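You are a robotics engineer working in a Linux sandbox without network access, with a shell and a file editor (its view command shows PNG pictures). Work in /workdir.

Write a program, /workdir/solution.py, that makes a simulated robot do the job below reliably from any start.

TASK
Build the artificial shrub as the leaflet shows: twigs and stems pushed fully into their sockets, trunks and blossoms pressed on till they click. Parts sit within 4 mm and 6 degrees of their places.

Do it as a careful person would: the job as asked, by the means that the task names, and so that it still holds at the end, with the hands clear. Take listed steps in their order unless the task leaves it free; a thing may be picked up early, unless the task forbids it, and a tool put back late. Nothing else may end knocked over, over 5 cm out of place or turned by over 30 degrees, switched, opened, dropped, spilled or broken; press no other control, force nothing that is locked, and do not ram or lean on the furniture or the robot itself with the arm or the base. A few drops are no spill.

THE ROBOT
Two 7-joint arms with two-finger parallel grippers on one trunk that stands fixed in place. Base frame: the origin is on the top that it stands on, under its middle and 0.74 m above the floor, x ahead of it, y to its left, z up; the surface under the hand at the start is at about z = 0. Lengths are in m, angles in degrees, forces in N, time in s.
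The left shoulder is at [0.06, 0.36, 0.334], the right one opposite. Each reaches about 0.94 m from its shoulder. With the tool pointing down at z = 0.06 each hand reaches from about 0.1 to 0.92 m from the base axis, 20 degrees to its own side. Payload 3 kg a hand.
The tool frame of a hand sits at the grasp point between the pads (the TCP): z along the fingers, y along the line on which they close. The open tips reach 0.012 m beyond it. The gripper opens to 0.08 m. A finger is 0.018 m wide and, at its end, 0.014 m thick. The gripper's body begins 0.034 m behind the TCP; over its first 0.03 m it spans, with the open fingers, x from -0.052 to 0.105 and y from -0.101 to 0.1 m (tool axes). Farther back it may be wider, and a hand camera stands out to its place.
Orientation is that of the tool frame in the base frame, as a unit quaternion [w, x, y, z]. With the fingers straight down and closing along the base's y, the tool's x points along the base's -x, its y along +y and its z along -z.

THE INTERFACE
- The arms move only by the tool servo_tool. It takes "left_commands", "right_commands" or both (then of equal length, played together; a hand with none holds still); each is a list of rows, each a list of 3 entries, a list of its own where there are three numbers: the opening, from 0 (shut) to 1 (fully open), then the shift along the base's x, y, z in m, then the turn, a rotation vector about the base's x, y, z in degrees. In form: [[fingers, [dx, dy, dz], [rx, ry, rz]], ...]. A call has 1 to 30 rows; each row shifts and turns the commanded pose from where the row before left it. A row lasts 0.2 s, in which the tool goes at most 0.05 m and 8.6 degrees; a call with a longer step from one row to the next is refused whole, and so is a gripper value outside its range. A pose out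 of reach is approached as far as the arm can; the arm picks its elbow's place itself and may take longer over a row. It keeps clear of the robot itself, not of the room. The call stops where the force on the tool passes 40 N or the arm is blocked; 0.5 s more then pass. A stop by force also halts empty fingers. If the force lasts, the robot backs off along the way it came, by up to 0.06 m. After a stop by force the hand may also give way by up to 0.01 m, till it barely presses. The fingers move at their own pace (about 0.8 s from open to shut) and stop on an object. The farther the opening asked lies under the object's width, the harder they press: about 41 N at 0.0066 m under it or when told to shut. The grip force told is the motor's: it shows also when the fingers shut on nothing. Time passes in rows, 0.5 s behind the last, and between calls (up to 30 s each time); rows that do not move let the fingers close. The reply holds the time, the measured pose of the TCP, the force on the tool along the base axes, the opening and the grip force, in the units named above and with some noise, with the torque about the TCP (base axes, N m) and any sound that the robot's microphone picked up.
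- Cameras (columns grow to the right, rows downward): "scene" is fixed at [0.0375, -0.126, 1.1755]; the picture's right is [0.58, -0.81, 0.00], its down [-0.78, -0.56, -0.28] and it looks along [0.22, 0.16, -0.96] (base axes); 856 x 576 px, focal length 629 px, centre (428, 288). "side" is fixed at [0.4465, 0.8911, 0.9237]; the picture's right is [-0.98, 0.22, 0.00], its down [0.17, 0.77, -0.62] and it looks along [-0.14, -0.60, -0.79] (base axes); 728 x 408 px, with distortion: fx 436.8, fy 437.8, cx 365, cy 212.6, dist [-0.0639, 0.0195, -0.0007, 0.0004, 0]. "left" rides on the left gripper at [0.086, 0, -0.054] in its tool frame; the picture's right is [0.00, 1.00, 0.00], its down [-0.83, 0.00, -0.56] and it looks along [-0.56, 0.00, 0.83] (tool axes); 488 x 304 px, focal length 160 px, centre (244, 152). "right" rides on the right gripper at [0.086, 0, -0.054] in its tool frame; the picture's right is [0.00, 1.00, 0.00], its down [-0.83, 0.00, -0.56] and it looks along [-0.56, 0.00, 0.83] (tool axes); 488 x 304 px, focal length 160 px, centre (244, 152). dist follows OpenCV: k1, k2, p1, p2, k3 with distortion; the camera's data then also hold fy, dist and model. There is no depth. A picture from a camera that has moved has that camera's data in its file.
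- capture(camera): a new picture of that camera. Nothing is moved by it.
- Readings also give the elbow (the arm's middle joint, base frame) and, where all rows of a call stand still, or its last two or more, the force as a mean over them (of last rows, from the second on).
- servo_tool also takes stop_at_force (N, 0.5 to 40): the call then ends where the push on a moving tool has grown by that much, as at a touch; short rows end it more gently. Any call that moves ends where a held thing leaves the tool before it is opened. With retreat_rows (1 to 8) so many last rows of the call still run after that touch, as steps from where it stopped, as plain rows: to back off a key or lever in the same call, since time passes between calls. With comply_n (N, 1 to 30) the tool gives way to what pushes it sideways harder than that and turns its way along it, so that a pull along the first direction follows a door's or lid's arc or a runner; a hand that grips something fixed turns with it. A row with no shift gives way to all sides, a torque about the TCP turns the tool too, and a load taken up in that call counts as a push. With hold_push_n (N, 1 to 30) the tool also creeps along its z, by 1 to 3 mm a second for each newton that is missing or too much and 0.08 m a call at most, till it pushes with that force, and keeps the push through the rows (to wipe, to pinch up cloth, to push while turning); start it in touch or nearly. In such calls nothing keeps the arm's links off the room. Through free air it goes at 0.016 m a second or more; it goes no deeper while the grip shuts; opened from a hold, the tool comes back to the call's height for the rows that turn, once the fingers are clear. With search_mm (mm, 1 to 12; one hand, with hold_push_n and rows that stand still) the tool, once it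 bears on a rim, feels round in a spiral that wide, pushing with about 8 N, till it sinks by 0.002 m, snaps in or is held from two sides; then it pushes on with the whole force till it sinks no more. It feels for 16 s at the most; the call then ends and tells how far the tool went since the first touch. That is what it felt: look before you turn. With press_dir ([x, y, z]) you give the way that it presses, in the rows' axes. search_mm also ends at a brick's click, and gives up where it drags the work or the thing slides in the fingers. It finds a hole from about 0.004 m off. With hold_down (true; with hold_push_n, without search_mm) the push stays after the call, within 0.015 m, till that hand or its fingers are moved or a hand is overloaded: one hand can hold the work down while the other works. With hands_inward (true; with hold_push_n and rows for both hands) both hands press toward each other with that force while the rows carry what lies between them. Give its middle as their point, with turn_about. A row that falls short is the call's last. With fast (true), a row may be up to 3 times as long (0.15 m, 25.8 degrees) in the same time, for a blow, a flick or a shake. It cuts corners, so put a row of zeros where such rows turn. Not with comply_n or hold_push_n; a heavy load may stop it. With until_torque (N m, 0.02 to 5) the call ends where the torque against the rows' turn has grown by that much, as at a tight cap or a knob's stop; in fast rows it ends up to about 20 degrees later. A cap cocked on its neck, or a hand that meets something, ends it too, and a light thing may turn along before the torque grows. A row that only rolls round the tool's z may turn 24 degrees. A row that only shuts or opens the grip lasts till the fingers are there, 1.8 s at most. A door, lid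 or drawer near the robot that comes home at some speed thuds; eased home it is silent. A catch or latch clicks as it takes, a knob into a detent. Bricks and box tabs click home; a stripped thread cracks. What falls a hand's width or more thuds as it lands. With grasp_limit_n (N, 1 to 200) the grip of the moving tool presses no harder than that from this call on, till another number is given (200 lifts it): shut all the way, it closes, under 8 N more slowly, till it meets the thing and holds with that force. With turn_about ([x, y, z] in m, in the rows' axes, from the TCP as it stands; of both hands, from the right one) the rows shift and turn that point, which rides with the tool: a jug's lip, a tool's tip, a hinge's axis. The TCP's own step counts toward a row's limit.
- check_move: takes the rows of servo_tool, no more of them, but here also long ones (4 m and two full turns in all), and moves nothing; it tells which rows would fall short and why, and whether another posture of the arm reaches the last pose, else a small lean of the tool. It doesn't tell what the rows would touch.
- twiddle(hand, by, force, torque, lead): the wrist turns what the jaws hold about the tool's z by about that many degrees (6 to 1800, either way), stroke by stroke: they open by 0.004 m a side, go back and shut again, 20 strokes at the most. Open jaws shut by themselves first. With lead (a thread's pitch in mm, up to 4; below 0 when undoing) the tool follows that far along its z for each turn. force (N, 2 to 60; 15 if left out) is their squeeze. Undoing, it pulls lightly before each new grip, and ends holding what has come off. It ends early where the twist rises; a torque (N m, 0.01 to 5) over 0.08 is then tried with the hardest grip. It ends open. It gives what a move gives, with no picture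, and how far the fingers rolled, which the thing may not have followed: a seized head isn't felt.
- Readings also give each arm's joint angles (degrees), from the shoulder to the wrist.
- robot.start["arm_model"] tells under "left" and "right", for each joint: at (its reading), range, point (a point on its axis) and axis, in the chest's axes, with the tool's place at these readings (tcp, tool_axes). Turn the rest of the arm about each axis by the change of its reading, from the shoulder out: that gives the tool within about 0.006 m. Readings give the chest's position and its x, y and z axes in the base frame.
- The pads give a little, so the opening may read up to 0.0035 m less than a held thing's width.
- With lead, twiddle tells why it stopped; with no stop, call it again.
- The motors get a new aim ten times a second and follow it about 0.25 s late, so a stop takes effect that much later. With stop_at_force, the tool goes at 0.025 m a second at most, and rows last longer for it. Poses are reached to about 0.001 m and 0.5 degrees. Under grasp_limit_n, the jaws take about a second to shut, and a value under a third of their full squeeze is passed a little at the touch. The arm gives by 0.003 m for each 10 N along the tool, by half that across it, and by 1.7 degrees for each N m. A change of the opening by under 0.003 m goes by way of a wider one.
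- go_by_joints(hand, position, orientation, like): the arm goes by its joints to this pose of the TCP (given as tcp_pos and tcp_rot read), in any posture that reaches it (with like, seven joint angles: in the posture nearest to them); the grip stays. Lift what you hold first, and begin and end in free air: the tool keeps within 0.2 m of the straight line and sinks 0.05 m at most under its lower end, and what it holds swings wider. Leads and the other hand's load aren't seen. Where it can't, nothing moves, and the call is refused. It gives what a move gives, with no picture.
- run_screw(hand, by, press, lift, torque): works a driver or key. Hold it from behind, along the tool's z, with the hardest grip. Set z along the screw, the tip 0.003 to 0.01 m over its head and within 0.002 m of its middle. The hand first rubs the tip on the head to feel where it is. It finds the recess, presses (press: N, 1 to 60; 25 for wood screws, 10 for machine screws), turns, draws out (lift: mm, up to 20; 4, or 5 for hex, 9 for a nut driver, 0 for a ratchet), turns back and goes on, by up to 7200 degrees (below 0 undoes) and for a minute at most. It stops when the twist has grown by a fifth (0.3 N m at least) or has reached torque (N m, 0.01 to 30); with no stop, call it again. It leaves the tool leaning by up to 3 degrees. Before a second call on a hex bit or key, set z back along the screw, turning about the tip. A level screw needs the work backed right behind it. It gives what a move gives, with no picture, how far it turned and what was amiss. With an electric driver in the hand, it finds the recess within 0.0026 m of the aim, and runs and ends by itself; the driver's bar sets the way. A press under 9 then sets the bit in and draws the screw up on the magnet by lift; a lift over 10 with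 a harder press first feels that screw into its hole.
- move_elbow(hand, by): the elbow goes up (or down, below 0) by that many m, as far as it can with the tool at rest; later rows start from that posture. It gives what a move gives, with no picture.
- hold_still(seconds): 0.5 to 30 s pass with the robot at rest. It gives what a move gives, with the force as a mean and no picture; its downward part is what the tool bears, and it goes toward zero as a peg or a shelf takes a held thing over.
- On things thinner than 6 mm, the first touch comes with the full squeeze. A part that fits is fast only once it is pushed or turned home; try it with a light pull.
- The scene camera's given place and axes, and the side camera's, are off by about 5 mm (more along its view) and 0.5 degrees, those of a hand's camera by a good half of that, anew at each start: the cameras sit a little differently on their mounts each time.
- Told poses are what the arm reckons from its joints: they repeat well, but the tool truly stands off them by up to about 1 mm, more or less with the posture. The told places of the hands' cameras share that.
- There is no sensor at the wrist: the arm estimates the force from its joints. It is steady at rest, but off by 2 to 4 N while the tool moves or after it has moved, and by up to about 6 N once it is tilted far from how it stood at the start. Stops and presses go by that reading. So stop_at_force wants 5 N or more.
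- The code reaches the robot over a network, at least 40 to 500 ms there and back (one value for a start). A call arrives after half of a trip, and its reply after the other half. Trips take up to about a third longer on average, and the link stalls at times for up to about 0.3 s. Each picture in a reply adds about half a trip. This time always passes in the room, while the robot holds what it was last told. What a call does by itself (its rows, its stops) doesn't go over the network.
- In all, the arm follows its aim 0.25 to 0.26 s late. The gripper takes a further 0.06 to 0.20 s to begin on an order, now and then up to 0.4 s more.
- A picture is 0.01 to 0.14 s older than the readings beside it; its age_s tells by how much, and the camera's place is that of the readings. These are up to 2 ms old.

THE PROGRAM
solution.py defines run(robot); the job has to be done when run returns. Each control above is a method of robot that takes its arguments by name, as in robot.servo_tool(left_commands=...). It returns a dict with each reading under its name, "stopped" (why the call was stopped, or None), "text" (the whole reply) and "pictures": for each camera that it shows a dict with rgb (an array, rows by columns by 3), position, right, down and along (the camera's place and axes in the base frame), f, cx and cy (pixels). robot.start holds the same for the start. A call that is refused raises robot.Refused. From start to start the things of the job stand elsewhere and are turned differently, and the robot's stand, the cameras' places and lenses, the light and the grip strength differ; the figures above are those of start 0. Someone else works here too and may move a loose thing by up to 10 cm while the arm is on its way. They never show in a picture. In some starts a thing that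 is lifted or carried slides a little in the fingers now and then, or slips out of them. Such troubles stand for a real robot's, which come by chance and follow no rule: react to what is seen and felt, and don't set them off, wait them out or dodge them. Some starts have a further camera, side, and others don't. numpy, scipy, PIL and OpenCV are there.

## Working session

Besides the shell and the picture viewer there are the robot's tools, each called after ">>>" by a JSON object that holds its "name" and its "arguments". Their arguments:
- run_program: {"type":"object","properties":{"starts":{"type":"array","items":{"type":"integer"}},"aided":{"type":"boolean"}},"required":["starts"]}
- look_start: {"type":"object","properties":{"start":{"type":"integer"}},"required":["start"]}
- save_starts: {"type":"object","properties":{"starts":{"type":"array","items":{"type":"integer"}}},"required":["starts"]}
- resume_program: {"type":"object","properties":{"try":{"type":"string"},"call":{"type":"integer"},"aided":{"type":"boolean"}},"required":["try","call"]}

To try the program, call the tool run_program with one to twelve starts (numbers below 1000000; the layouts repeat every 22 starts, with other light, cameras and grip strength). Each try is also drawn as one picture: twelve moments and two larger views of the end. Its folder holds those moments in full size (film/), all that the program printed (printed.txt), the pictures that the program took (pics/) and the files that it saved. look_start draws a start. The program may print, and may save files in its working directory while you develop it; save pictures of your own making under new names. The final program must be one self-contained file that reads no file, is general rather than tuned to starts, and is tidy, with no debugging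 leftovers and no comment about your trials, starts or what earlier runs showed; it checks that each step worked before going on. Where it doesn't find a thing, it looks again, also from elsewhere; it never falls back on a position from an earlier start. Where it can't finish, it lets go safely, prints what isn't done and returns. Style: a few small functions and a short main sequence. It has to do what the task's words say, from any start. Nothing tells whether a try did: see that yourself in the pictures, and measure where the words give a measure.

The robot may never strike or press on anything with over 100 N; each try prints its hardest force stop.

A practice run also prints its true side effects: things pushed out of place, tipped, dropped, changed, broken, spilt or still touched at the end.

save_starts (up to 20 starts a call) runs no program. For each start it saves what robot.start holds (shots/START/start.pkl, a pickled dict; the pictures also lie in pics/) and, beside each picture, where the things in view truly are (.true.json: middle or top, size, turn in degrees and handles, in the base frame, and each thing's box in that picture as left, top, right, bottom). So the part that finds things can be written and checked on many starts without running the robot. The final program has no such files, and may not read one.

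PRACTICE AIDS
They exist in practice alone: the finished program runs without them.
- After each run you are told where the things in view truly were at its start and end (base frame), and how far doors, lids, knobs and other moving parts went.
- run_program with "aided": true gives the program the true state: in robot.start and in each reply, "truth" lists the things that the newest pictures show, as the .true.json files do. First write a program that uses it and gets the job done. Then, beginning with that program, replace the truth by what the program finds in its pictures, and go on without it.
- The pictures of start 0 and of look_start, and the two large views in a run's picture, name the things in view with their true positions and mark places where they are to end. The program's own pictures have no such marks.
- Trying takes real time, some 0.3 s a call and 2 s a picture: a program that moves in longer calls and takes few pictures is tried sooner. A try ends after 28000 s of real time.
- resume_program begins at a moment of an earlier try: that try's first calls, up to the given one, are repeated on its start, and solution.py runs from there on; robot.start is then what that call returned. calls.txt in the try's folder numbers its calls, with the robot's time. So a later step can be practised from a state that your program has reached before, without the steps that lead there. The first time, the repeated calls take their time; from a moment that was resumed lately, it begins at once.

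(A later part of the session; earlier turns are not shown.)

```bash
cd /workdir; cat src/3_arms.py
```

```text
# ---------------------------------------------------------------- the arms

DOWN = turn(Y, 180)
LEAST_WRIST_BEND = 6
LEVERS = np.radians([0.65, 0.65, 0.5, 0.55, 0.35, 0.35, 0.12])
Plan = namedtuple('Plan', 'cost posture tag')
UPPER_ARM, FOREARM, WRIST_TO_TCP = np.array([[0.0825, 0, 0.316], [-0.0825, 0, 0.384], [-0.088, 0, 0.207]])
POLE = np.vstack([np.linspace((-0.015, 0, 0.08, 0.025), (-0.17, 0, 0.8, 0.025), 24), (-0.15, 0, 0.88, 0.12),
                  np.linspace((-0.1, 0, 0.04, 0.055), (0.025, 0, 0.04, 0.055), 5)])


def about(axis, radians):
    """Rotation matrices about one axis."""
    cross, radians = np.cross(np.eye(3), axis), radians[:, None, None]
    return np.eye(3) + np.sin(radians) * cross + (1 - np.cos(radians)) * (cross @ cross)


def camera_pose(picture):
    pose = shift(*picture['position'])
    pose[:3, :3] = Rotation.from_matrix(np.transpose([picture[k] for k in ('right', 'down', 'along')])).as_matrix()
    return pose


def hand_balls(width):
    """The hand as balls (x, y, z, radius) in the tool frame."""
    balls = [(x, y, -0.046, 0.013) for x in (-0.008, 0.008) for y in np.linspace(-0.09, 0.09, 11)]
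    balls += [(0, y, -0.063, 0.026) for y in np.linspace(-0.078, 0.078, 7)]
    balls += [(0, y, -0.088, 0.03) for y in np.linspace(-0.075, 0.075, 7)]
    balls += [(-0.038, 0, -0.056, 0.019), (-0.038, 0, -0.072, 0.019), (0.093, 0, -0.065, 0.019),
              (0.066, 0, -0.076, 0.009), (0.048, 0, -0.083, 0.009), (0, 0.07, -0.125, 0.03), (0, -0.07, -0.125, 0.03)]
    balls += [(0, 0, z, 0.048) for z in (-0.14, -0.175, -0.21, -0.25)]
    for side in (-1, 1):
        balls += [(x, side * (width / 2 + 0.007), z, 0.0072) for x in (-0.003, 0.003) for z in (0.0055, -0.004)]
        balls += [(0, side * (width / 2 + 0.013), -0.016, 0.011), (0, side * (width / 2 + 0.017), -0.027, 0.012)]
    return np.array(balls)


@functools.cache
def part_balls(kind):
    points = thin_out(CLOUDS[kind], 0.01)
    return np.c_[points, np.full(len(points), 0.002)]


def gap_between(a, b):
    """Least gap between two sets of balls; the first may be a stack of sets."""
    distance = np.sqrt(np.maximum((a[..., :3] ** 2).sum(-1)[..., None] + (b[..., :3] ** 2).sum(-1)[..., None, :]
                                  - 2 * a[..., :3] @ np.swapaxes(b[..., :3], -1, -2), 0))
    return (distance - a[..., 3, None] - b[..., None, :, 3]).min((-1, -2))


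class Obstacles:
    """What a hand has to keep clear of: the table, the room round it, points on things, and the rest of the robot."""

    def __init__(self, points, balls, floor=0.0):
        self.tree, self.balls, self.floor = cKDTree(points), balls, floor

    def gap(self, balls):
        x, y, z, radius = np.moveaxis(balls, -1, 0)
        things = self.tree.query(balls[..., :3], distance_upper_bound=0.1)[0] - 0.001
        room = np.maximum(np.minimum(0.45 - abs(x - 0.3), 0.9 - abs(y)), z - 0.3)
        return (np.minimum(np.minimum(things, room), z - self.floor + 0.002) - radius).min(-1)


class Arm:
    def __init__(self, robot, name):
        self.robot, self.name = robot, name
        model = robot.start['arm_model'][name]
        self.low, self.high = np.array(model['range'], float).T
        self.low[5] = LEAST_WRIST_BEND
        self.shoulder = np.add(robot.start['chest position'], model['point'][0])
        self.mirror = np.sign(model['axis'][0][2])
        self.signs = np.where(np.arange(7) % 2, 1, self.mirror)
        self.opening, self.load, self.grey, self.slack = 1.0, None, None, play()
        self.grip = play(self)
        self.read(robot.start)
        self.aim = self.pose
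        self.camera = Frame(inverse(self.pose) @ camera_pose(robot.start['pictures'][name]), self)

    def at(self, view=None):
        """The tool's true pose: the told one, with the slack by which it is off in this posture."""
        pose, slack = view.tools[self] if view else (self.pose, self.slack)
        return pose @ slack.local

    def chain(self, view=None):
        return [(view.tools[self][1] if view else self.slack, self.at(view))]

    def read(self, reply):
        self.pose = shift(*reply[self.name + '_tcp_pos'])
        self.pose[:3, :3] = Rotation.from_quat(np.roll(reply[self.name + '_tcp_rot'], -1)).as_matrix()
        self.joints = np.array(reply[self.name + '_joint angles'])
        self.width = reply[self.name + '_grip_width']
        self.force = np.array(reply[self.name + '_contact_force'])
        return reply

    def postures(self, pose):
        """All joint angles that reach the pose, on a grid of the last joint."""
        a7 = np.radians(np.arange(self.low[6] + 2, self.high[6], 4)) * self.mirror
        r6 = pose[:3, :3] @ about(Z, -a7)
        wrist = pose[:3, 3] - r6 @ WRIST_TO_TCP - self.shoulder
        l1, l2 = np.linalg.norm(UPPER_ARM), np.linalg.norm(FOREARM)
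        with np.errstate(invalid='ignore', divide='ignore'):
            a4 = (np.arccos(((wrist ** 2).sum(1) - l1 ** 2 - l2 ** 2) / (2 * l1 * l2))
                  + np.arcsin(UPPER_ARM[0] / l1) - np.arcsin(FOREARM[0] / l2))
            ux = UPPER_ARM[0] * np.cos(a4) - UPPER_ARM[2] * np.sin(a4) + FOREARM[0]
            uz = UPPER_ARM[0] * np.sin(a4) + UPPER_ARM[2] * np.cos(a4) + FOREARM[2]
            v = np.einsum('nji,nj->ni', r6, wrist)
            a5 = np.arcsin(-v[:, 1] / ux)
        found = np.flatnonzero(np.isfinite(a5))
        if not len(found):
            return np.empty((0, 7))
        a5 = np.r_[a5[found], np.pi - a5[found]]
        a4, a7, r6, ux, uz, v = (value[np.r_[found, found]] for value in (a4, a7, r6, ux, uz, v))
        a6 = np.arctan2(ux * np.cos(a5), uz) - np.arctan2(v[:, 0], v[:, 2])
        r3 = r6 @ about(Y, -a6) @ about(Z, -a5) @ about(Y, -a4)
        a1, a2 = np.arctan2(r3[:, 1, 2], r3[:, 0, 2]), np.arccos(np.clip(r3[:, 2, 2], -1, 1))
        a3 = np.arctan2(r3[:, 2, 1], -r3[:, 2, 0])
        q = np.vstack([np.c_[a1, a2, a3, a4, a5, a6, a7], np.c_[a1 + np.pi, -a2, a3 + np.pi, a4, a5, a6, a7]])
        middle = (self.low + self.high) / 2
        q = (np.degrees(q) * self.signs - middle + 180) % 360 - 180 + middle
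        return q[self.leeway(q) > 3]

    def leeway(self, q):
        return np.minimum(q - self.low, self.high - q).min(-1)

    def body(self, q):
        """For each row of joint angles: the tool's pose, and balls for the column, upper arm and forearm."""
        a = np.radians(np.atleast_2d(q)) * self.signs
        r2 = about(Z, a[:, 0]) @ about(Y, a[:, 1])
        r3 = r2 @ about(Z, a[:, 2])
        r4 = r3 @ about(Y, a[:, 3])
        r5 = r4 @ about(Z, a[:, 4])
        r6 = r5 @ about(Y, a[:, 5])
        shoulder = np.tile(self.shoulder, (len(a), 1))
        elbow = shoulder + r3 @ UPPER_ARM
        wrist = elbow + r4 @ FOREARM
        tool = np.tile(np.eye(4), (len(a), 1, 1))
        tool[:, :3, :3], tool[:, :3, 3] = r6 @ about(Z, a[:, 6]), wrist + r6 @ WRIST_TO_TCP

        def balls(origin, axes, *rows):
            rows = np.array(rows) * (1, self.mirror, 1, 1)
            return np.dstack([origin[:, None] + rows[:, :3] @ np.swapaxes(axes, 1, 2), np.tile(rows[:, 3], (len(a), 1))])

        column = balls(shoulder, np.tile(np.eye(3), (len(a), 1, 1)), (-0.07, 0, -0.3, 0.09), (0, 0, -0.29, 0.075),
                       (0, 0, -0.23, 0.065), (0, 0, -0.17, 0.06), (0, 0, -0.11, 0.062), (0, 0, -0.06, 0.065))
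        turret = balls(shoulder, about(Z, a[:, 0]), (0, -0.07, 0, 0.062), (0, 0.07, 0, 0.062), (0, 0, 0, 0.06))
        upper = np.hstack([balls(shoulder, r2, (0, 0.03, 0.07, 0.06), (0, 0, 0.13, 0.06), (0, 0, 0.19, 0.06)),
                           balls(elbow, r3, (-0.06, 0, -0.07, 0.062), (0, -0.055, 0, 0.06), (0, 0.055, 0, 0.06),
                                 (0, 0, 0, 0.06))])
        fore = np.hstack([balls(wrist, r5, (0, 0, -0.3, 0.062), (0, 0, -0.24, 0.06), (0, 0.03, -0.19, 0.055),
                                (0, 0.07, -0.14, 0.04), (0, 0.08, -0.1, 0.04), (0, 0.08, -0.05, 0.045),
                                (0, 0.075, 0, 0.055), (0, 0.01, 0, 0.053)),
                          balls(wrist, r6, (-0.045, 0, 0, 0.052))])
        return tool, np.hstack([column, turret]), upper, fore

    def held(self):
        """The load's pose in the tool frame."""
        return self.grip.local @ self.load.local

    def own_balls(self):
        """The hand and its load as balls in the tool frame."""
        hand = hand_balls(self.width)
        return np.vstack([hand, placed(self.held(), part_balls(self.load.kind))]) if self.load else hand

    def all_balls(self, joints):
        tool, *links = self.body(joints)
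        return np.hstack([*links, placed(tool, hand_balls(self.width))])[0]

    def gaps(self, q, balls, obstacles):
        """The least gap, for each row of joint angles, with these balls riding on the tool.

        Gaps to the robot itself have their margins taken off already, and so count tenfold.
        """
        tool, column, upper, fore = self.body(q)
        hand = placed(tool, balls)
        own = np.min([gap_between(np.hstack([upper, fore, hand]), obstacles.balls) - 0.014,
                      gap_between(hand, np.hstack([column, upper])) - 0.03, gap_between(fore[:, 3:], column) - 0.02,
                      gap_between(hand[:, balls[:, 2] > -0.12], fore[:, :6]) + 0.02], axis=0)
        return np.min([obstacles.gap(hand), obstacles.gap(np.hstack([upper[:, 3:], fore])) - 0.012, 10 * own], axis=0)

    def plan(self, poses, balls, obstacles, margin, tag=None):
        """The best way through poses that follow each other closely, or None."""
        room = obstacles.gap(placed(np.array(poses), balls)).min()
        q = self.postures(poses[0]) if room > margin else ()
        if not len(q):
            return None
        cost = np.abs(q - self.joints).mean(1) / 200 - self.body(q)[2][:, -1, 2] + 60 * max(0.012 - room, 0)
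        chain = [q]
        for pose in poses[1:]:
            options = self.postures(pose)
            if not len(options):
                return None
            distance = np.abs(q[:, None] - options).max(-1)
            q = options[distance.argmin(1)]
            cost += np.where(distance.min(1) > 30, np.inf, distance.min(1) / 100)
            chain.append(q)
        chain = np.array(chain)
        cost += np.maximum(20 - self.leeway(chain).min(0), 0) ** 2 / 200
        best = [i for i in np.argsort(cost)[:48:3] if np.isfinite(cost[i])]
        for some in filter(None, (best[:2], best[2:])):
            gaps = self.gaps(chain[:, some].reshape(-1, 7), balls, obstacles).reshape(len(poses), -1).min(0)
            costs = cost[some] + 20 * np.maximum(min(room, 0.03) - gaps, 0) + np.where(gaps > margin, 0, np.inf)
            if np.isfinite(costs.min()):
                return Plan(costs.min(), chain[0, some[costs.argmin()]], tag)
        return None

    def route(self, goal, obstacles, effort):
        """Joint waypoints to the goal, by growing a tree from each end and shortening what they find."""
        balls, ends = self.own_balls(), np.array([self.joints, goal])
        end_gaps = self.gaps(ends, balls, obstacles) - 0.002

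        def advance(a, b):
            """The farthest point on the line from a to b that is reached with the margin."""
            q = np.linspace(a, b, int(joint_distance(a, b) / 0.015) + 2)
            needed = np.minimum((end_gaps + 0.05 * joint_distance(q[:, None], ends)).min(1), margin)
            for i in range(1, len(q), 8):
                blocked = self.gaps(q[i:i + 8], balls, obstacles) < needed[i:i + 8]
                if blocked.any():
                    return q[i + blocked.argmax() - 1]
            return b

        trees = [[[ends[0]]], [[ends[1]]]]
        aim = ends[0]
        for step in range(effort):
            margin, paths = max(0.03 - step / 10000, 0.008), []
            for tree in trees[::1 if step % 2 else -1]:
                paths.append(tree[joint_distance(np.array([path[-1] for path in tree]), aim).argmin()])
                aim, wanted = advance(paths[-1][-1], aim), aim
                if joint_distance(aim, paths[-1][-1]) > 0:
                    tree.append(paths[-1] + [aim])
            if aim is wanted:
                way = paths[0] + [aim] + paths[1][::-1]
                log('  route', step) if step > 60 else 0  #dbg
                return shorten(way if step % 2 else way[::-1], lambda a, b: advance(a, b) is b)[1:]
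            tree = trees[step % 2]
            aim = np.clip(RANDOM.normal(tree[RANDOM.integers(len(tree))][-1], RANDOM.choice((8, 20, 50))), self.low + 4, self.high - 4)
        raise NoWay(f'there is no free way for the {self.name} arm')

    def travel(self, goal, obstacles, effort=2000):
        """Go by the joints to a posture, round the obstacles."""
        for _ in range(8):
            if all(self.follow(q, obstacles) for q in self.route(goal, obstacles, effort)):
                return
            if np.abs(self.body(goal)[0][0] - self.pose).max() < 0.002:
                return
        raise NoWay(f'the {self.name} arm did not get to its place')

    def follow(self, goal, obstacles):
        """Hop along the line to a posture, in shorter hops near things. Tells whether the arm kept to the line."""
        path = np.linspace(self.joints, goal, int(np.abs(goal - self.joints).max() / 5) + 2)
        tools = self.body(path)[0]
        room = obstacles.gap(placed(tools, self.own_balls()))
        at = 0
        while at < len(path) - 1:
            end = at + 1
            while end + 1 < len(path) and is_direct(tools[at:end + 2, :3, 3]) and 5 * (end - at) < 20 + 1200 * room[at:end + 2].min():
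                end += 1
            try:
                self.hop(tools[end], path[end])
            except self.robot.Refused as refusal:
                log('refused', refusal, self.joints, path[end].round())  #dbg
                for tool in tools[at + 1:end + 1]:
                    self.move(tool, 0.04)
            at = end
            if np.abs(self.joints - path[at]).max() > 8:
                log('off', self.name, path[at].round(), self.joints.round())  #dbg
                return False
        return True

    def hop(self, pose, like):
        reply = self.robot.go_by_joints(hand=self.name, position=pose[:3, 3].tolist(), like=like.tolist(),
                                        orientation=np.roll(Rotation.from_matrix(pose[:3, :3]).as_quat(), 1).tolist())
        self.slack, self.aim = play(), pose
        self.take_in(reply)

    def take_in(self, reply):
        self.read(reply)
        if reply['stopped']:
            self.aim = self.pose
            raise Trouble(f'the {self.name} arm was stopped: {reply["stopped"]}')
        return reply

    def servo(self, way, spin=0 * Z, rows=1, **options):
        """Shift and turn the commanded pose, in equal rows."""
        steps = np.diff(np.round(np.linspace(0 * Z, way, rows + 1), 4), axis=0)
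        spins = np.diff(np.round(np.linspace(0 * Z, spin, rows + 1), 1), axis=0)
        commands = [[self.opening, step.tolist(), spin.tolist()] for step, spin in zip(steps, spins)]
        place = self.aim[:3, 3] + steps.sum(0)
        self.aim = turn(spins.sum(0), 1) @ self.aim
        self.aim[:3, 3] = place
        return self.take_in(self.robot.servo_tool(**{self.name + '_commands': commands}, **options))

    def move(self, pose, step):
        """Move the tool straight through free air to a told pose. Returns by how much it missed."""
        way, spin = pose[:3, 3] - self.aim[:3, 3], rotation_between(self.aim, pose)
        self.servo(way, spin, int(min(max(np.linalg.norm(way) / step, np.linalg.norm(spin) / 6) + 1, 30)))
        miss = max(np.linalg.norm(self.lag()), np.linalg.norm(rotation_between(self.aim, self.pose)) / 600)
        if miss > 0.0012:
            log('    miss', (self.lag() * 1000).round(1), rotation_between(self.aim, self.pose).round(1))  #dbg
            self.aim = self.pose
        return miss

    def glide(self, pose, step=0.03):
        """Move the tool straight through free air, and make sure that it got there."""
        pose = pose @ inverse(self.slack.local)
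        if self.move(pose, step) > 0.0012 and self.move(pose, step) > 0.004:
            raise Trouble(f'the {self.name} arm fell short')

    def lag(self):
        """How far the tool is held back from where it was told to go."""
        return self.aim[:3, 3] - self.pose[:3, 3]

    def set_fingers(self, width, **options):
        self.opening = float(np.clip(width / 0.08, 0, 1))
        self.servo(0 * Z, **options)


def cheapest(options):
    return min(filter(None, options), key=lambda option: option.cost, default=None)


def joint_distance(a, b):
    return np.linalg.norm((a - b) * LEVERS, axis=-1)


def is_direct(path):
    """Whether a hop may take this path of the tool."""
    strays = np.linalg.norm(path - np.linspace(path[0], path[-1], len(path)), axis=1).max()
    return strays < 0.1 and path[:, 2].min() > min(path[0, 2], path[-1, 2]) - 0.03


def placed(poses, balls):
    """The balls of a frame at its pose, or at each of its poses."""
    centres = balls[:, :3] @ np.swapaxes(poses[..., :3, :3], -1, -2) + poses[..., None, :3, 3]
    return np.concatenate([centres, 0 * centres[..., :1] + balls[:, 3:]], -1)


def shorten(way, free):
    for _ in range(2):
        dense = [q for a, b in zip(way, way[1:]) for q in (a, (a + b) / 2)] + [way[-1]]
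        way, at = [dense[0]], 0
        while at < len(dense) - 1:
            at = next(i for i in range(len(dense) - 1, at, -1) if i == at + 1 or free(dense[at], dense[i]))
            way.append(dense[at])
        way.reverse()
    return way
```

```bash
cd /workdir; cat src/4_vision.py src/5_finding.py
```

```text
# ---------------------------------------------------------------- seeing

PLAIN, CLEAR = 0.3, 0.55


def ramp(value, low, high):
    return np.clip((value - low) / (high - low), 0, 1)


def sample(image, pixels):
    pixels = np.asarray(pixels, np.float32) - 0.5
    return cv2.remap(image, pixels[..., 0], pixels[..., 1], cv2.INTER_LINEAR, borderMode=cv2.BORDER_REPLICATE)


def overlaps(pixels, window):
    return ((pixels.max(-2) > window[0]) & (pixels.min(-2) < window[1])).all(-1)


class View:
    """A picture of a hand's camera, with where the robot was when it was taken."""

    def __init__(self, picture, arm, arms):
        self.arm, self.focal = arm, picture['f']
        self.centre = np.array([picture['cx'], picture['cy']])
        self.tools, self.camera = {a: (a.pose, a.slack) for a in arms}, arm.camera
        self.image = picture['rgb'].astype(np.float32)
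        self.size = np.array(self.image.shape[1::-1])
        self.balls = np.vstack([POLE] + [a.all_balls(a.joints) for a in arms])
        self.logs = np.log(cv2.GaussianBlur(self.image, (0, 0), 0.6) + 6)
        self.colours = None

    def project(self, points):
        """Pixels and depths of points."""
        local = carry(inverse(self.camera.at(self)), points)
        return self.centre + self.focal * local[..., :2] / np.maximum(local[..., 2:], 0.005), local[..., 2]

    def inside(self, pixels, depth):
        return (depth > 0.02) & (pixels > 3).all(-1) & (pixels < self.size - 3).all(-1)

    def table_logs(self):
        """The colours seen where the middle of the table lies."""
        pixels, depth = self.project(np.mgrid[0.15:0.5:0.01, -0.45:0.45:0.01, 0:1].reshape(3, -1).T)
        return self.logs[tuple(pixels[self.inside(pixels, depth)].astype(int).T[::-1])]

    def colour(self, name):
        """How much each pixel looks like this colour, judged against the grey of the table."""
        if self.colours is None:
            red, green, blue = np.moveaxis(self.logs - self.arm.grey, 2, 0)
            u, v, light = red - green, blue - green, (red + green + blue) / 3
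            warm = ramp(np.minimum(u, -v), 0.04, 0.13)
            self.colours = {'green': ramp(-u - 0.35 * v, 0.08, 0.24), 'pink': ramp(u + v, 0.2, 0.45), 'warm': warm,
                            'brown': warm * ramp(light, -0.15, -0.55), 'wood': warm * ramp(light, -0.9, -0.4),
                            'yellow': ramp(-v, 0.2, 0.5), 'black': ramp(light, -0.3, -2.5)}
            self.colours['grey'] = 1 - np.max([self.colours[c] for c in ('green', 'pink', 'warm')], axis=0)
            self.colours['ink'] = ramp(cv2.medianBlur(np.uint8(light * 50 + 190), 15) - (light * 50 + 190), 1, 8)
            wide = cv2.morphologyEx(self.colours['brown'], cv2.MORPH_OPEN, np.ones((25, 25)))
            self.colours['bark'] = self.colours['brown'] - 0.7 * wide
        return self.colours[name].astype(np.float32)

    def robot_pieces(self, window):
        """The outlines of the balls that stand for the robot."""
        rays, radii = self.balls[:, :3] - self.camera.at(self)[:3, 3], self.balls[:, 3] + 0.002
        distance = np.linalg.norm(rays, axis=1)
        side = np.cross(rays, (0.3, 0.5, 0.8))
        axes = np.stack([side, np.cross(rays / distance[:, None], side)], 1) / np.linalg.norm(side, axis=1)[:, None, None]
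        widths = radii / np.sqrt(np.maximum(1 - (radii / distance) ** 2, 0.1))
        pixels, depth = self.project(self.balls[:, None, :3] + CIRCLE @ axes * widths[:, None, None])
        shown = overlaps(pixels, window) & (depth.max(1) > 0.02) & (distance > np.maximum(radii, 0.035))
        return [(distance[i], None, 'robot', None, cv2.convexHull(np.float32(pixels[i]))[:, 0])
                for i in np.flatnonzero(shown)]

    def draw(self, things, window=None):
        """The pieces of the things from far to near, and a double-size map of which one each pixel shows."""
        window = (0, self.size) if window is None else window
        pieces, eye = self.robot_pieces(window), self.camera.at(self)[:3, 3]
        for thing in things:
            points = carry(thing.at(self), CORNERS[thing.kind])
            pixels, depth = self.project(points)
            if not overlaps(pixels, window):
                continue
            distance = np.linalg.norm(points - eye, axis=1)
            for (colour, corners), end in zip(SHAPES[thing.kind], ENDS[thing.kind]):
                own = np.s_[end - len(corners):end]
                if depth[own].min() > 0.012 and corners[:, 2].max() > thing.sunk:
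                    hull = cv2.convexHull(pixels[own].astype(np.float32), returnPoints=False)[:, 0]
                    far = distance[own].mean() if thing.kind in PARTS else distance[own].max()
                    pieces.append((far, thing, colour, corners[hull], pixels[own][hull]))
        pieces.sort(key=lambda piece: -piece[0])
        labels = np.full(2 * self.size[::-1], -1, np.int16)
        for i, piece in enumerate(pieces):
            cv2.fillConvexPoly(labels, np.round(piece[4] * 16 - 4).astype(np.int32), i, shift=3)
        return pieces, labels

    def outlines(self, wanted, things):
        """For each wanted thing, its visible outline: points in its frame, normals in the picture, and colours."""
        pixels, depth = self.project(np.vstack([carry(thing.at(self), CORNERS[thing.kind]) for thing in wanted]))
        pixels = pixels[self.inside(pixels, depth)]
        if not len(pixels):
            return []
        pieces, labels = self.draw(things, (pixels.min(0) - 9, pixels.max(0) + 9))
        colours = np.array([piece[2] for piece in pieces] + ['table'])
        found = {}
        for i, (_, thing, colour, corners, pixels) in enumerate(pieces):
            if thing not in wanted:
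                continue
            sides = np.roll(pixels, -1, 0) - pixels
            lengths = np.linalg.norm(sides, axis=1) + 1e-9
            at = np.interp(np.arange(0.7, lengths.sum(), 1.5), np.r_[0, lengths.cumsum()], np.arange(len(sides) + 1))
            side, part = at.astype(int), at[:, None] % 1
            points = corners[side] + part * (np.roll(corners, -1, 0) - corners)[side]
            normals = (sides[:, ::-1] * (1, -1) / lengths[:, None])[side]
            where, depth = self.project(carry(thing.at(self), points))
            shown = self.inside(where, depth)
            within, beyond, farther = (labels[tuple(((where + d * normals) * 2 * shown[:, None]).astype(int).T[::-1])]
                                       for d in (-0.7, 0.7, 1.8))
            shown &= (colours[within] == colour) & (beyond < i)
            for label in (beyond, farther):
                shown &= (colours[label] != colour) & (colours[label] != 'robot')
            found.setdefault((thing, colour), []).append(np.c_[points, normals][shown])
        return [(thing, colour, np.vstack(rows)) for (thing, colour), rows in found.items() if sum(map(len, rows))]

    def edges(self, pixels, normals, colour, reach):
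        """How far along each normal the edge of a patch of this colour lies, and how plain it is."""
        offsets = np.arange(-reach - 2, reach + 2.1, 0.5)
        lines = pixels[:, None] + offsets[:, None] * normals[:, None]
        aside = 0.7 * normals[:, None, ::-1] * (1, -1)
        values = (sample(self.image, lines + aside) + sample(self.image, lines - aside)) / 2
        alike = sample(self.colour('warm' if colour in ('brown', 'wood') else colour), lines)
        step = values[:, 5:-3] - values[:, 3:-5]
        contrast = np.linalg.norm(step, axis=2)
        score = contrast / (values[:, :-8] + values[:, 8:] + 50).mean(2)
        score *= (0.15 + alike[:, 1:-7]) * (1.3 - alike[:, 7:-1]) * np.exp(-0.5 * (offsets[4:-4] / reach) ** 2)
        if colour in ('brown', 'green', 'black'):
            score *= np.where(step.sum(2) > 0, 1, 0.3)
        peak = (contrast[:, 1:-1] >= contrast[:, :-2]) & (contrast[:, 1:-1] > contrast[:, 2:])
        score = score[:, 1:-1] * peak
        row, best = np.arange(len(score)), score.argmax(1)
        before, top, after = (contrast[row, best + k] for k in range(3))
        fraction = np.clip((before - after) / (before - 2 * top + after - 1e-6) / 2, -0.5, 0.5)
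        return offsets[5:-5][best] + fraction / 2, ramp(score[row, best], 0.02, 0.16)


def fit(views, wanted, things, free, reaches=(6, 4, 3, 2, 2), with_slack=True):
    """Move the free frames till the outlines of the wanted things lie on the edges in the views.

    free gives, for each frame, how far it may be off along and about its own axes, in mm and degrees.
    Returns the share of the outline that has an edge on it.
    """
    slacks = {slack: (0.5, 0.1) for view in views for _, slack in view.tools.values() if with_slack}
    free = {**slacks, **free}
    spread = np.concatenate([np.r_[np.ones(3) * mm / 1000, np.ones(3) * np.radians(deg)] for mm, deg in free.values()])
    slots = {frame: np.s_[6 * i:6 * i + 6] for i, frame in enumerate(free)}
    moved = np.concatenate([np.zeros(6) if f.home is None else twist_of(inverse(f.home) @ f.local) for f in free]) / spread
    for reach in reaches:
        rows, misses, weights = [np.empty((0, len(spread)))], [[]], [[]]
        for view in views:
            eye = view.camera.at(view)
            for thing, colour, outline in view.outlines(wanted, things):
                points, normals = carry(thing.at(view), outline[:, :3]), outline[:, 3:]
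                pixels, depth = view.project(points)
                miss, weight = view.edges(pixels, normals, colour, reach)
                slope = np.c_[normals * view.focal, -(normals * (pixels - view.centre)).sum(1)] / depth[:, None] @ eye[:3, :3].T
                row = np.zeros((len(points), len(spread)))
                for sign, start in ((1, thing), (-1, view.camera)):
                    for frame, pose in start.chain(view):
                        if frame in slots:
                            row[:, slots[frame]] += sign * np.hstack([slope @ pose[:3, :3],
                                                                      np.cross(points - pose[:3, 3], slope) @ pose[:3, :3]])
                rows.append(row * spread)
                misses.append(miss)
                weights.append(weight)
        rows, misses, weights = np.vstack(rows), np.concatenate(misses), np.concatenate(weights)
        step = np.zeros(len(spread))
        for width in (2, 1, 0.5, 0.35):
            weighted = rows.T * weights / (1 + ((misses - rows @ step) / (width * reach)) ** 2) ** 2
            normal = weighted @ rows + np.eye(len(spread))
            step = np.linalg.solve(normal, weighted @ misses - moved)
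        moved += step
        for frame, slot in slots.items():
            twist = (step * spread)[slot]
            frame.local = frame.local @ shift(*twist[:3]) @ turn(twist[3:], np.degrees(1))
    return (weights * (np.abs(misses - rows @ step) < 0.9)).sum() / (len(weights) + 20)


def settle(views, thing, things, guesses=(), spread=(4, 6), retries=4):
    """Fit a thing from its own pose and from each guess, then from around the best while that is poor."""
    def attempt(local):
        thing.local = local
        return fit(views, [thing], things, {thing: spread}, (4, 3, 2), with_slack=False), thing.local

    tried = [attempt(local) for local in [thing.local, *guesses]]
    middle = shift(*CLOUDS[thing.kind].mean(0))
    for scale in np.linspace(0, 1, retries):
        share, local = max(tried, key=lambda result: result[0])
        if 0.1 < share < CLEAR:
            move, spin = RANDOM.normal(0, scale, (2, 3))
            tried.append(attempt(local @ middle @ shift(*move * spread[0] / 2000) @ turn(spin, spread[1]) @ inverse(middle)))
    log('    settle', thing.kind, np.round([t[0] for t in tried], 2))  #dbg
    share, thing.local = max(tried, key=lambda result: result[0])
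    return share


# ---------------------------------------------------------------- finding

CHANNELS = 'green', 'bark', 'pink', 'warm', 'ink'
TABLE = np.array([(-0.04, -0.8, -0.004), (0.7, 0.8, 0.172)])
STOCK = {'planter': 1, 'twig': 4, 'ring': 1, 'stem': 3, 'blossom': 3, 'twig block': 1, 'stem block': 1,
         'trunk block': 1, 'lower': 1, 'upper': 1, 'leaflet': 1}
USUAL_SCORE = {'planter': 0.75, 'twig': 0.42, 'ring': 0.75, 'stem': 0.45, 'blossom': 0.7, 'twig block': 0.75,
               'stem block': 0.75, 'trunk block': 0.75, 'lower': 0.48, 'upper': 0.52, 'leaflet': 0.35}
LOOK_ALIKES = {'twig': [turn(Z, 90) @ shift(z=z) for z in (-0.018, 0.018)], 'stem': [turn(Z, 90)], 'lower': [turn(Z, 90)],
               'blossom': [shift(z=0.036) @ DOWN]}


def template(kind):
    """Points on a thing and beside it, with the channel that each is looked up in and its weight."""
    channel_of = {'green': 0, 'brown': 3 if kind == 'planter' else 1, 'pink': 2, 'wood': 3, 'ink': 4}
    pieces = [(fill(corners, 0.004), channel_of[colour]) for colour, corners in SHAPES[kind] if colour in channel_of]
    body = np.vstack([np.c_[points, np.full(len(points), channel)] for points, channel in pieces])
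    if kind == 'blossom':
        body = body[body[:, 3] == 2]
    on = RANDOM.permutation(body)[:240]
    beside = body[RANDOM.integers(len(body), size=8000)]
    beside[:, :2] += 0.014 * CIRCLE[RANDOM.integers(12, size=8000)]
    beside = beside[cKDTree(body[:, :3]).query(beside[:, :3])[0] > 0.009][:160]
    weights = np.r_[np.full(len(on), 1 / len(on)), np.full(len(beside), -1 / len(beside))]
    return np.vstack([on, beside])[:, :3], np.vstack([on, beside])[:, 3].astype(int), weights


TEMPLATES = {kind: template(kind) for kind in SHAPES}


class Volume:
    """How much each place in a box looks like each colour, in all the views in which nothing known hides it."""
    STEP = 0.004

    def __init__(self, views, known, box=TABLE):
        self.views, self.known = views, list(known)
        self.origin, self.size = box[0], np.round((box[1] - box[0]) / self.STEP).astype(int)
        sums = np.zeros((2, *self.size[::-1], 3), np.float32)
        for view in views:
            clear = cv2.erode(np.float32(view.draw(known)[1][::2, ::2] < 0), np.ones((3, 3)))
            layers = [np.log(view.colour(name) * 0.85 + 0.15) * clear for name in CHANNELS] + [clear]
            images = cv2.merge(layers[:3]), cv2.merge(layers[3:])
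            lens = np.c_[np.diag((view.focal, view.focal, 0))[:, :2], (*view.centre - 0.5, 1), 0 * Z]
            matrix = lens @ inverse(view.camera.at(view)) @ shift(*self.origin) @ np.diag((self.STEP,) * 3 + (1,))
            depth = matrix[2, 0] * np.arange(self.size[0]) + matrix[2, 1] * np.arange(self.size[1])[:, None]
            for k in range(self.size[2]):
                plane = np.c_[matrix[:, :2], matrix[:, 3] + k * matrix[:, 2]]
                for total, image in zip(sums[:, k], images):
                    layer = cv2.warpPerspective(image, plane, self.size[:2], flags=cv2.INTER_LINEAR | cv2.WARP_INVERSE_MAP)
                    cv2.accumulate(layer, total, np.uint8(depth + plane[2, 2] > 0.03))
        seen = sums[1, ..., 2:]
        logs = (np.concatenate([sums[0], sums[1, ..., :2]], 3) - 0.6) / (seen + 0.3)
        self.values = np.where(seen > 1.9, (np.exp(logs) - 0.15) / 0.85, 0)
        for thing in known:
            self.erase(thing)

    def cells(self, points):
        index = np.clip(((points - self.origin) / self.STEP + 0.5).astype(int), 0, self.size - 1)
        return index[..., 2], index[..., 1], index[..., 0]

    def erase(self, thing):
        """Take out what a thing accounts for."""
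        around = thin_out(thing.cloud(), self.STEP)[:, None] + np.mgrid[-1:2, -1:2, -1:2].reshape(3, -1).T * 0.006
        self.values[self.cells(around)] = 0

    def score(self, kind, turns, places):
        """How well the kind of thing fits at each of these poses."""
        points, channels, weights = TEMPLATES[kind]
        points = points @ np.swapaxes(turns, -1, -2) + places[..., None, :]
        return self.values[(*self.cells(points), channels)] @ weights

    def search(self, kind):
        """The best fitting thing of a kind that rests on something, and its score."""
        points, channels, weights = TEMPLATES[kind]
        main = np.bincount(channels[weights > 0]).argmax()
        anchors, corners = points[(channels == main) & (weights > 0)], thin_out(CORNERS[kind], 0.006)
        middle, count = anchors.mean(0), 5000
        hot = np.argwhere(self.values[..., main] > 0.4)[:, ::-1] * self.STEP + self.origin
        if not len(hot):
            return None, 0
        tumbles = (np.arange(count) % 2 == 0) & (kind in PARTS)
        turns = np.where(tumbles[:, None, None], Rotation.random(count, RANDOM).as_matrix(), about(Z, RANDOM.uniform(0, 7, count)))
        places = RANDOM.choice(hot, count) - np.einsum('nij,nj->ni', turns, RANDOM.choice(anchors, count))
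        places[:, 2] = -(turns[:, 2] @ corners.T).min(1)
        scores = self.score(kind, turns, places)
        for step, scale in enumerate(np.geomspace(1, 0.08, 22)):
            keep = np.argsort(-scores)[:max(int(120 * 0.87 ** step), 10)]
            turns, places, scores, tumbles = turns[keep], places[keep], scores[keep], tumbles[keep]
            noise = RANDOM.normal(0, scale, (2, 12, len(keep), 3))
            spins = noise[0] * np.where(tumbles[:, None], 0.3, Z * (0.4 if kind in PARTS else 0.12))
            new_turns = Rotation.from_rotvec(spins.reshape(-1, 3)).as_matrix().reshape(12, -1, 3, 3) @ turns
            new_places = places + (turns - new_turns) @ middle + noise[1] * 0.008
            lowest = (new_turns[..., 2, :] @ corners.T).min(2) + new_places[..., 2]
            new_places[..., 2] += np.clip(lowest, 0, 0.07 * (kind in PARTS)) - lowest
            new_scores = self.score(kind, new_turns, new_places) - 0.03 * tumbles
            best = new_scores.argmax(0), np.arange(len(keep))
            better = new_scores[best] > scores
            for old, new in ((turns, new_turns), (places, new_places), (scores, new_scores)):
                old[better] = new[best][better]
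        pose = shift(*places[scores.argmax()])
        pose[:3, :3] = turns[scores.argmax()]
        return Thing(kind, pose), scores.max()

    def pick_out(self, kinds):
        """Things of these kinds, the best fitting first, as far as the edges in the views bear them out."""
        found, best, kinds = [], {}, list(kinds)
        for _ in range(len(kinds) + 6):
            best.update({kind: self.search(kind) for kind in dict.fromkeys(kinds) if kind not in best})
            kind = max(best, key=lambda k: best[k][1] / USUAL_SCORE[k], default=None)
            if not kind or best[kind][1] < (0.35 if kind in PARTS else 0.5) * USUAL_SCORE[kind]:
                break
            thing, thing.score = best[kind]  #dbg
            thing = best.pop(kind)[0]
            self.erase(thing)
            guesses = [thing.local @ change for change in LOOK_ALIKES.get(kind, ())]
            if kind not in PARTS or settle(nearest(self.views, thing), thing, self.known + found + [thing], guesses) > PLAIN:
                found.append(thing)
                kinds.remove(kind)
            best = {k: (t, s) for k, (t, s) in best.items()
                    if t is None or self.score(k, t.local[:3, :3], t.local[:3, 3]) > s - 0.02}
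        return found


def nearest(views, thing, count=6):
    """The views that show a thing from nearest by."""
    middle = thing.cloud().mean(0)
    showing = [view for view in views if view.inside(*view.project(middle))]
    return sorted(showing, key=lambda view: np.linalg.norm(view.camera.at(view)[:3, 3] - middle))[:count]
```

```bash
cd /workdir; cat src/6_cell.py src/7_planning.py
```

```text
# ---------------------------------------------------------------- looking round

PARK = np.array([-80.0, -20, 0, 115, 0, 85, 0])
SURVEY = (0.55, 0.1), (0.36, 0.1), (0.17, 0.1), (0.36, 0.34), (0.55, 0.34), (0.55, 0.58), (0.36, 0.58), (0.17, 0.62)
DIRECTIONS = np.array([(turn(Z, heading) @ turn(Y, -rise))[:3, 0] for rise in range(0, 90, 12) for heading in range(0, 360, 20)])
ON_TABLE = (5, 5, 0.01), (0.001, 0.001, 4)


def aimed(eye, target, roll):
    """Pose of a camera at the eye that looks at the target."""
    along = unit(target - eye)
    right = unit(np.cross(along, Z + 0.001 * X))
    pose = shift(*eye)
    pose[:3, :3] = np.c_[right, np.cross(along, right), along]
    return pose @ turn(Z, roll)


def turn_to_slot(planter, views):
    """Turn the planter till its slot covers the dark patch on the boss."""
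    def light(pose):
        slot = carry(pose, fill(SLOT, 0.001))[None]
        return sum(sample(view.logs, view.project(slot)[0]).mean() for view in views)

    planter.local = min((planter.local @ turn(Z, spin) for spin in range(0, 180, 3)), key=light)
    log('slot', np.degrees(np.arctan2(*planter.local[1::-1, 0])))  #dbg
    fit(views, [planter], [planter], {planter: ON_TABLE}, (2, 2))
    log('slot', np.degrees(np.arctan2(*planter.local[1::-1, 0])))  #dbg


class Cell:
    """The robot and all that it knows of the things on its table."""

    def __init__(self, robot):
        self.robot, self.things, self.views, self.cleared = robot, [], [], False
        self.arms = [Arm(robot, 'left'), Arm(robot, 'right')]

    def other(self, arm):
        return self.arms[arm is self.arms[0]]

    def all(self, kind):
        return [thing for thing in self.things if thing.kind == kind]

    def loose(self, *kinds):
        return [thing for thing in self.things if thing.kind in kinds and not thing.parent]

    def obstacles(self, arm, without=None, also=(), floor=0.0, other_at=PARK):
        clouds = [thing.cloud() for thing in [*self.things, *also] if thing not in (without, arm.load)]
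        balls = self.other(arm).all_balls(other_at) + (0, 0, 0, 0.028)
        return Obstacles(np.vstack(clouds + [-Z]), np.vstack([POLE, balls]), floor)

    def snap(self, arm):
        reply = self.robot.capture(camera=arm.name)
        view = View(reply['pictures'][arm.name], arm, self.arms)
        keep(self, view, reply)  #dbg
        return view

    def park(self, arm, floor=0.0):
        if np.abs(arm.joints - PARK).max() > 12:
            arm.travel(PARK, self.obstacles(arm, floor=floor, other_at=self.other(arm).joints))

    def look_from(self, arm, eyes, target, obstacles, dip=14):
        """A view of the target from the first of the eyes that the hand's camera gets to, or None."""
        patience = 4
        for eye in eyes:
            poses = [aimed(eye, target, roll) @ turn(X, -dip) @ inverse(arm.camera.local) for roll in range(0, 360, 45)]
            plan = cheapest(arm.plan([pose], arm.own_balls(), obstacles, 0.012) for pose in poses) if patience else None
            if plan:
                try:
                    arm.travel(plan.posture, obstacles, effort=300)
                    return self.snap(arm)
                except NoWay as trouble:
                    log('  look:', trouble)  #dbg
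                    patience -= 1
        return None

    def sight_lines(self, arm, targets, distance):
        """The directions from which nothing hides the targets."""
        rays = np.array(targets)[:, None, None] + DIRECTIONS[:, None] * np.arange(0.018, distance, 0.004)[:, None]
        near = cKDTree(np.vstack([thing.cloud() for thing in self.things])).query(rays, distance_upper_bound=0.01)[0]
        robot = np.vstack([POLE, self.other(arm).all_balls(PARK), arm.body(arm.joints)[1][0]])
        hidden = gap_between(np.concatenate([rays, 0 * rays[..., :1]], 3), robot) < 0
        return DIRECTIONS[~(hidden | (near < 0.003).any(2)).any(0)]

    def look_round(self, arm, target, count, distance=0.2):
        """Views of a place from above and from different sides."""
        views, obstacles = [], self.obstacles(arm)
        directions = self.sight_lines(arm, [target], distance)
        directions = directions[directions[:, 2] > 0.7]
        for _ in range(count):
            now = unit(arm.camera.at()[:3, 3] - target)
            directions = sorted(directions, key=lambda d: angle(d, now))
            view = self.look_from(arm, [target + distance * d for d in directions], target, obstacles)
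            if view:
                views.append(view)
                directions = [d for d in directions if angle(d, arm.camera.at()[:3, 3] - target) > 45]
        return views

    def fly_over(self, floor):
        """Views of the whole table from above."""
        self.views = []
        for arm in self.arms:
            self.park(self.other(arm), floor)
            side, views, obstacles = np.sign(arm.shoulder[1]), [], self.obstacles(arm, floor=floor)
            for x, y in SURVEY[::int(side)] + RANDOM.uniform(-0.02, 0.02, (len(SURVEY), 2)):
                target = np.array([0.6 * x + 0.13, side * (0.7 * y + 0.1), 0])
                views.append(self.look_from(arm, [np.array([x, side * y, z]) for z in (0.41, 0.5)], target, obstacles, 0))
            self.views += filter(None, views)
            arm.grey = np.median(np.vstack([view.table_logs() for view in views if view]), axis=0)

    def missing(self, kinds):
        return [kind for kind in kinds for _ in range(STOCK[kind] - len(self.all(kind)))]

    def find(self, *kinds):
        if self.missing(kinds):
            self.things += Volume(self.views, self.things).pick_out(self.missing(kinds))

    def calibrate(self, views):
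        """Find how the cameras sit on the hands, from how the things look in the views."""
        free = {thing: (3, 5) if thing.kind in PARTS else ON_TABLE for thing in self.things if thing.kind != 'leaflet'}
        share = fit(views, list(free), self.things, {**free, **{arm.camera: (5, 0.4) for arm in self.arms}},
                    (3, 2, 2) if len(free) > 1 else (7, 5, 4, 3, 2))
        log('calibrated %.2f' % share)  #dbg

    def take_stock(self):
        """Find all things on the table."""
        for arm in self.arms:
            arm.glide(shift(z=max(0.36 - arm.pose[2, 3], 0)) @ arm.pose)
        for _ in range(3):
            self.fly_over(0.265)
            self.find('planter')
            if self.all('planter'):
                break
        else:
            raise Trouble('the planter is not to be seen')
        self.calibrate(self.views)
        self.find('twig', 'ring', 'stem', 'blossom')
        self.find('twig block', 'stem block', 'trunk block', 'lower', 'upper', 'leaflet')
        planter, close = self.all('planter')[0], []
        for arm in self.arms[::-1]:
            self.park(self.other(arm))
            close += self.look_round(arm, planter.at()[:3, 3] + 0.08 * Z, 3, 0.17)
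        self.calibrate(self.views + close)
        turn_to_slot(planter, close)

    def look_at_shrub(self, views):
        """Make sure that the planter, with what is built on it, stands where it stood."""
        planter = self.all('planter')[0]
        share = fit(views, [planter] + [thing for thing in self.things if thing.seat], self.things, {planter: ON_TABLE}, (5, 3, 2))
        log('  shrub %.2f' % share)  #dbg
        if share < PLAIN:
            raise Trouble('the planter is not where it was')

    def find_again(self):
        """Look over the table anew for what is no longer where it was."""
        self.fly_over(0.2)
        for thing in [thing for thing in self.things if not thing.parent and thing.kind != 'leaflet']:
            spread = (4, 6) if thing.kind in PARTS else ON_TABLE
            if settle(nearest(self.views, thing), thing, self.things, spread=spread) < 0.4 and thing.kind != 'planter':
                self.things.remove(thing)
        self.find(*STOCK)


# ---------------------------------------------------------------- planning

Grasp = namedtuple('Grasp', 'pose width cost')
Pick = namedtuple('Pick', 'cost thing arm grasp posture seat', defaults=[None])
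ALL_ROUND = range(0, 360, 15)
KEYED = 'lower', 'upper'
# Where each part may be held: the height, how far the TCP stays short of the axis, the headings, and the width there.
HANDLES = {'ring': [(0.018, 0, ALL_ROUND, 0.055)],
           'lower': [(0.095, 0, (90, 270), 0.0206), (0.103, 0.005, ALL_ROUND, 0.0206)],
           'twig': [(0.133, 0, (90, 270), 0.022), (0.122, 0, (45, 135, 225, 315), 0.0325)],
           'upper': [(0.07, 0, ALL_ROUND, 0.015), (0.074, 0.005, ALL_ROUND, 0.015)],
           'stem': [(0.081, 0, ALL_ROUND, 0.01), (0.081, 0.005, ALL_ROUND, 0.01)],
           'blossom': [(0.019, 0, ALL_ROUND, 0.044)]}
TILTS = (0, 15), (30,), (45,), (60,), (75, 90), (105, 120, 135, 150, 165, 180)
EXTRA_OPENING, APPROACH, RUN_UP, MARGIN = 0.02, 0.055, 0.03, 0.003


def backed(pose, distance):
    return pose @ shift(z=-distance)


def bulk(kind, pose):
    """How wide the part is where the fingers pass on their way to this grasp."""
    x, y, z = carry(inverse(pose), CLOUDS[kind]).T
    return 2 * abs(y[(abs(x) < 0.0105) & (z < 0.0125)]).max()


@functools.cache
def grasp_families(kind, tilts):
    """The grasps with the hand tilted so against the part's axis, in families that are alike at the seat."""
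    families = {}
    for rank, (height, short, headings, width) in enumerate(HANDLES[kind]):
        def pose_at(heading, tilt):
            return backed(shift(z=height) @ turn(Z, heading) @ DOWN @ turn(Y, tilt), short)

        balls, handle = hand_balls(width), bulk(kind, pose_at(headings[0], 0))
        for heading, tilt in itertools.product(headings, {*tilts, *np.negative(tilts)}):
            pose = pose_at(heading, tilt)
            body = placed(pose, balls[balls[:, 2] < -0.03])
            if bulk(kind, pose) < handle + 0.004 and gap_between(body, part_balls(kind)) > -0.002:
                key = rank, tilt, heading % 180 * (kind in KEYED)
                families.setdefault(key, []).append(Grasp(pose, width, abs(tilt) / 50 + rank))
    return list(families.values())


def way_up(thing):
    """The shift that frees a part from where it stands."""
    pose = thing.at()
    in_hole = thing.sunk or pose[2, 3] > 0.004 and pose[2, 2] > 0.9
    return shift(*(0.028 * pose[:3, 2] if in_hole else 0.012 * Z))


def best_pick(arm, thing, family, obstacles):
    """The best way to take a part with a grasp of this family, or None."""
    tools = thing.at() @ np.array([grasp.pose for grasp in family])
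    balls, picks = hand_balls(family[0].width + EXTRA_OPENING), []
    for i in np.argsort(-obstacles.gap(placed(tools, balls)) + RANDOM.uniform(0, 0.004, len(tools))):
        tool, grasp = tools[i], family[i]
        away = backed(way_up(thing) @ tool, APPROACH)
        if len(picks) == 4 or any(a is arm and np.abs(g.pose - grasp.pose).max() < 0.3 for a, g in thing.tried):
            continue
        plan = arm.plan([backed(tool, APPROACH), tool, way_up(thing) @ tool, away], balls, obstacles, MARGIN)
        if plan and obstacles.gap(placed(away @ inverse(grasp.pose), part_balls(thing.kind))) > 0:
            picks.append(Pick(plan.cost + grasp.cost, thing, arm, grasp, plan.posture))
    return cheapest(picks)


def easiest_pick(cell, thing, tiers=TILTS, also=()):
    """A way to take a part with the hand as little tilted as can be, or None."""
    obstacles = {arm: cell.obstacles(arm, thing, also) for arm in cell.arms}
    picks = (cheapest(best_pick(arm, thing, family, obstacles[arm]) for arm in cell.arms
                      for family in grasp_families(thing.kind, tilts)) for tilts in tiers)
    return next(filter(None, picks), None)


def place_plan(arm, kind, seat, grasp, obstacles, margin=MARGIN):
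    """The best way to put a part that is held so into its seat, tagged with the part's spin, or None."""
    depth, balls, plans = JOINTS[kind].depth, hand_balls(grasp.width + EXTRA_OPENING), []
    for spin in (0, 180) if kind in KEYED else ALL_ROUND:
        poses = [seat.at() @ turn(Z, spin) @ shift(z=z) @ grasp.pose for z in (depth + RUN_UP, depth, 0)]
        plans.append(arm.plan(poses + [backed(poses[-1], APPROACH)], balls, obstacles, margin - 0.003 * (kind == 'ring'), spin))
    return cheapest(plans)


def choose(cell, things, tiers=TILTS[:-1]):
    """The pick and seat for the next step: the hardest seat first, with the hand as little tilted as can be."""
    kind = things[0].kind
    seats, found = open_seats(cell.things, kind), []
    obstacles = {(arm, thing): cell.obstacles(arm, thing) for arm in cell.arms for thing in things}
    for tilts in tiers:
        options = {seat: [] for seat in seats}
        for arm, family in itertools.product(cell.arms, grasp_families(kind, tilts) if seats else ()):
            pick = cheapest(best_pick(arm, thing, family, obstacles[arm, thing]) for thing in things)
            for seat in seats if pick else ():
                if plan := place_plan(arm, kind, seat, pick.grasp, obstacles[arm, pick.thing]):
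                    options[seat].append(pick._replace(cost=pick.cost + plan.cost, seat=seat))
        found += [cheapest(options[seat]) for seat in seats if options[seat]]
        seats = [seat for seat in seats if not options[seat]]
    return max(found, key=lambda pick: pick.cost, default=None)


def hemmed_in(cell):
    """The loose parts that would be hard to get at under the finished shrub."""
    middle, ghosts = cell.all('planter')[0].at()[:3, 3], yet_to_come(cell.things)
    near = [thing for thing in cell.loose(*PARTS) if np.linalg.norm(thing.at()[:3, 3] - middle) < 0.26]
    return [thing for thing in near if not easiest_pick(cell, thing, TILTS[:2], ghosts) and
            (easiest_pick(cell, thing, TILTS[:2]) or not easiest_pick(cell, thing, TILTS[2:4], ghosts))]


def free_spots(cell, arm):
    """Places on the table with room round them, the best first."""
    middle = cell.all('planter')[0].at()[:3, 3]
    spots = np.mgrid[0.12:0.6:0.04, -0.48:0.5:0.04].reshape(2, -1).T + (0, middle[1])
    points = np.vstack([thing.cloud() for thing in cell.things + yet_to_come(cell.things) if thing is not arm.load])
    room = cKDTree(points[:, :2]).query(spots)[0]
    for foot in [a.shoulder for a in cell.arms] + [POLE[0]]:
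        room = np.minimum(room, np.linalg.norm(spots - foot[:2], axis=1) - 0.13)
    merit = np.minimum(room, 0.11) - 0.1 * np.linalg.norm(spots - middle[:2], axis=1)
    return [spots[i] for i in np.argsort(-merit)[:30] if room[i] > 0.05]


def aside_plans(cell, arm):
    """Ways to set the load down on the table, as upright as the grasp allows, tagged with the tool's pose."""
    obstacles, spots, grasp = cell.obstacles(arm), free_spots(cell, arm), inverse(arm.held())
    balls = hand_balls(arm.width + EXTRA_OPENING)
    for lean in (0, 30, -30, 60, -60, 90, -90, 120, -120):
        tool = turn(grasp[:3, 1], lean) @ grasp
        hand = placed(tool, balls)
        part_low = carry(tool @ arm.held(), CORNERS[arm.load.kind])[:, 2].min()
        drop = max(part_low - (hand[:, 2] - hand[:, 3]).min(), 0)
        for spot in spots if drop < (0.04 if lean else 0.002) else ():
            tools = [shift(*spot, drop - part_low) @ turn(Z, spin) @ tool for spin in ALL_ROUND[::2]]
            if plan := cheapest(arm.plan([shift(z=RUN_UP) @ t, t, backed(t, APPROACH)], balls, obstacles, 0, t) for t in tools):
                yield plan
```

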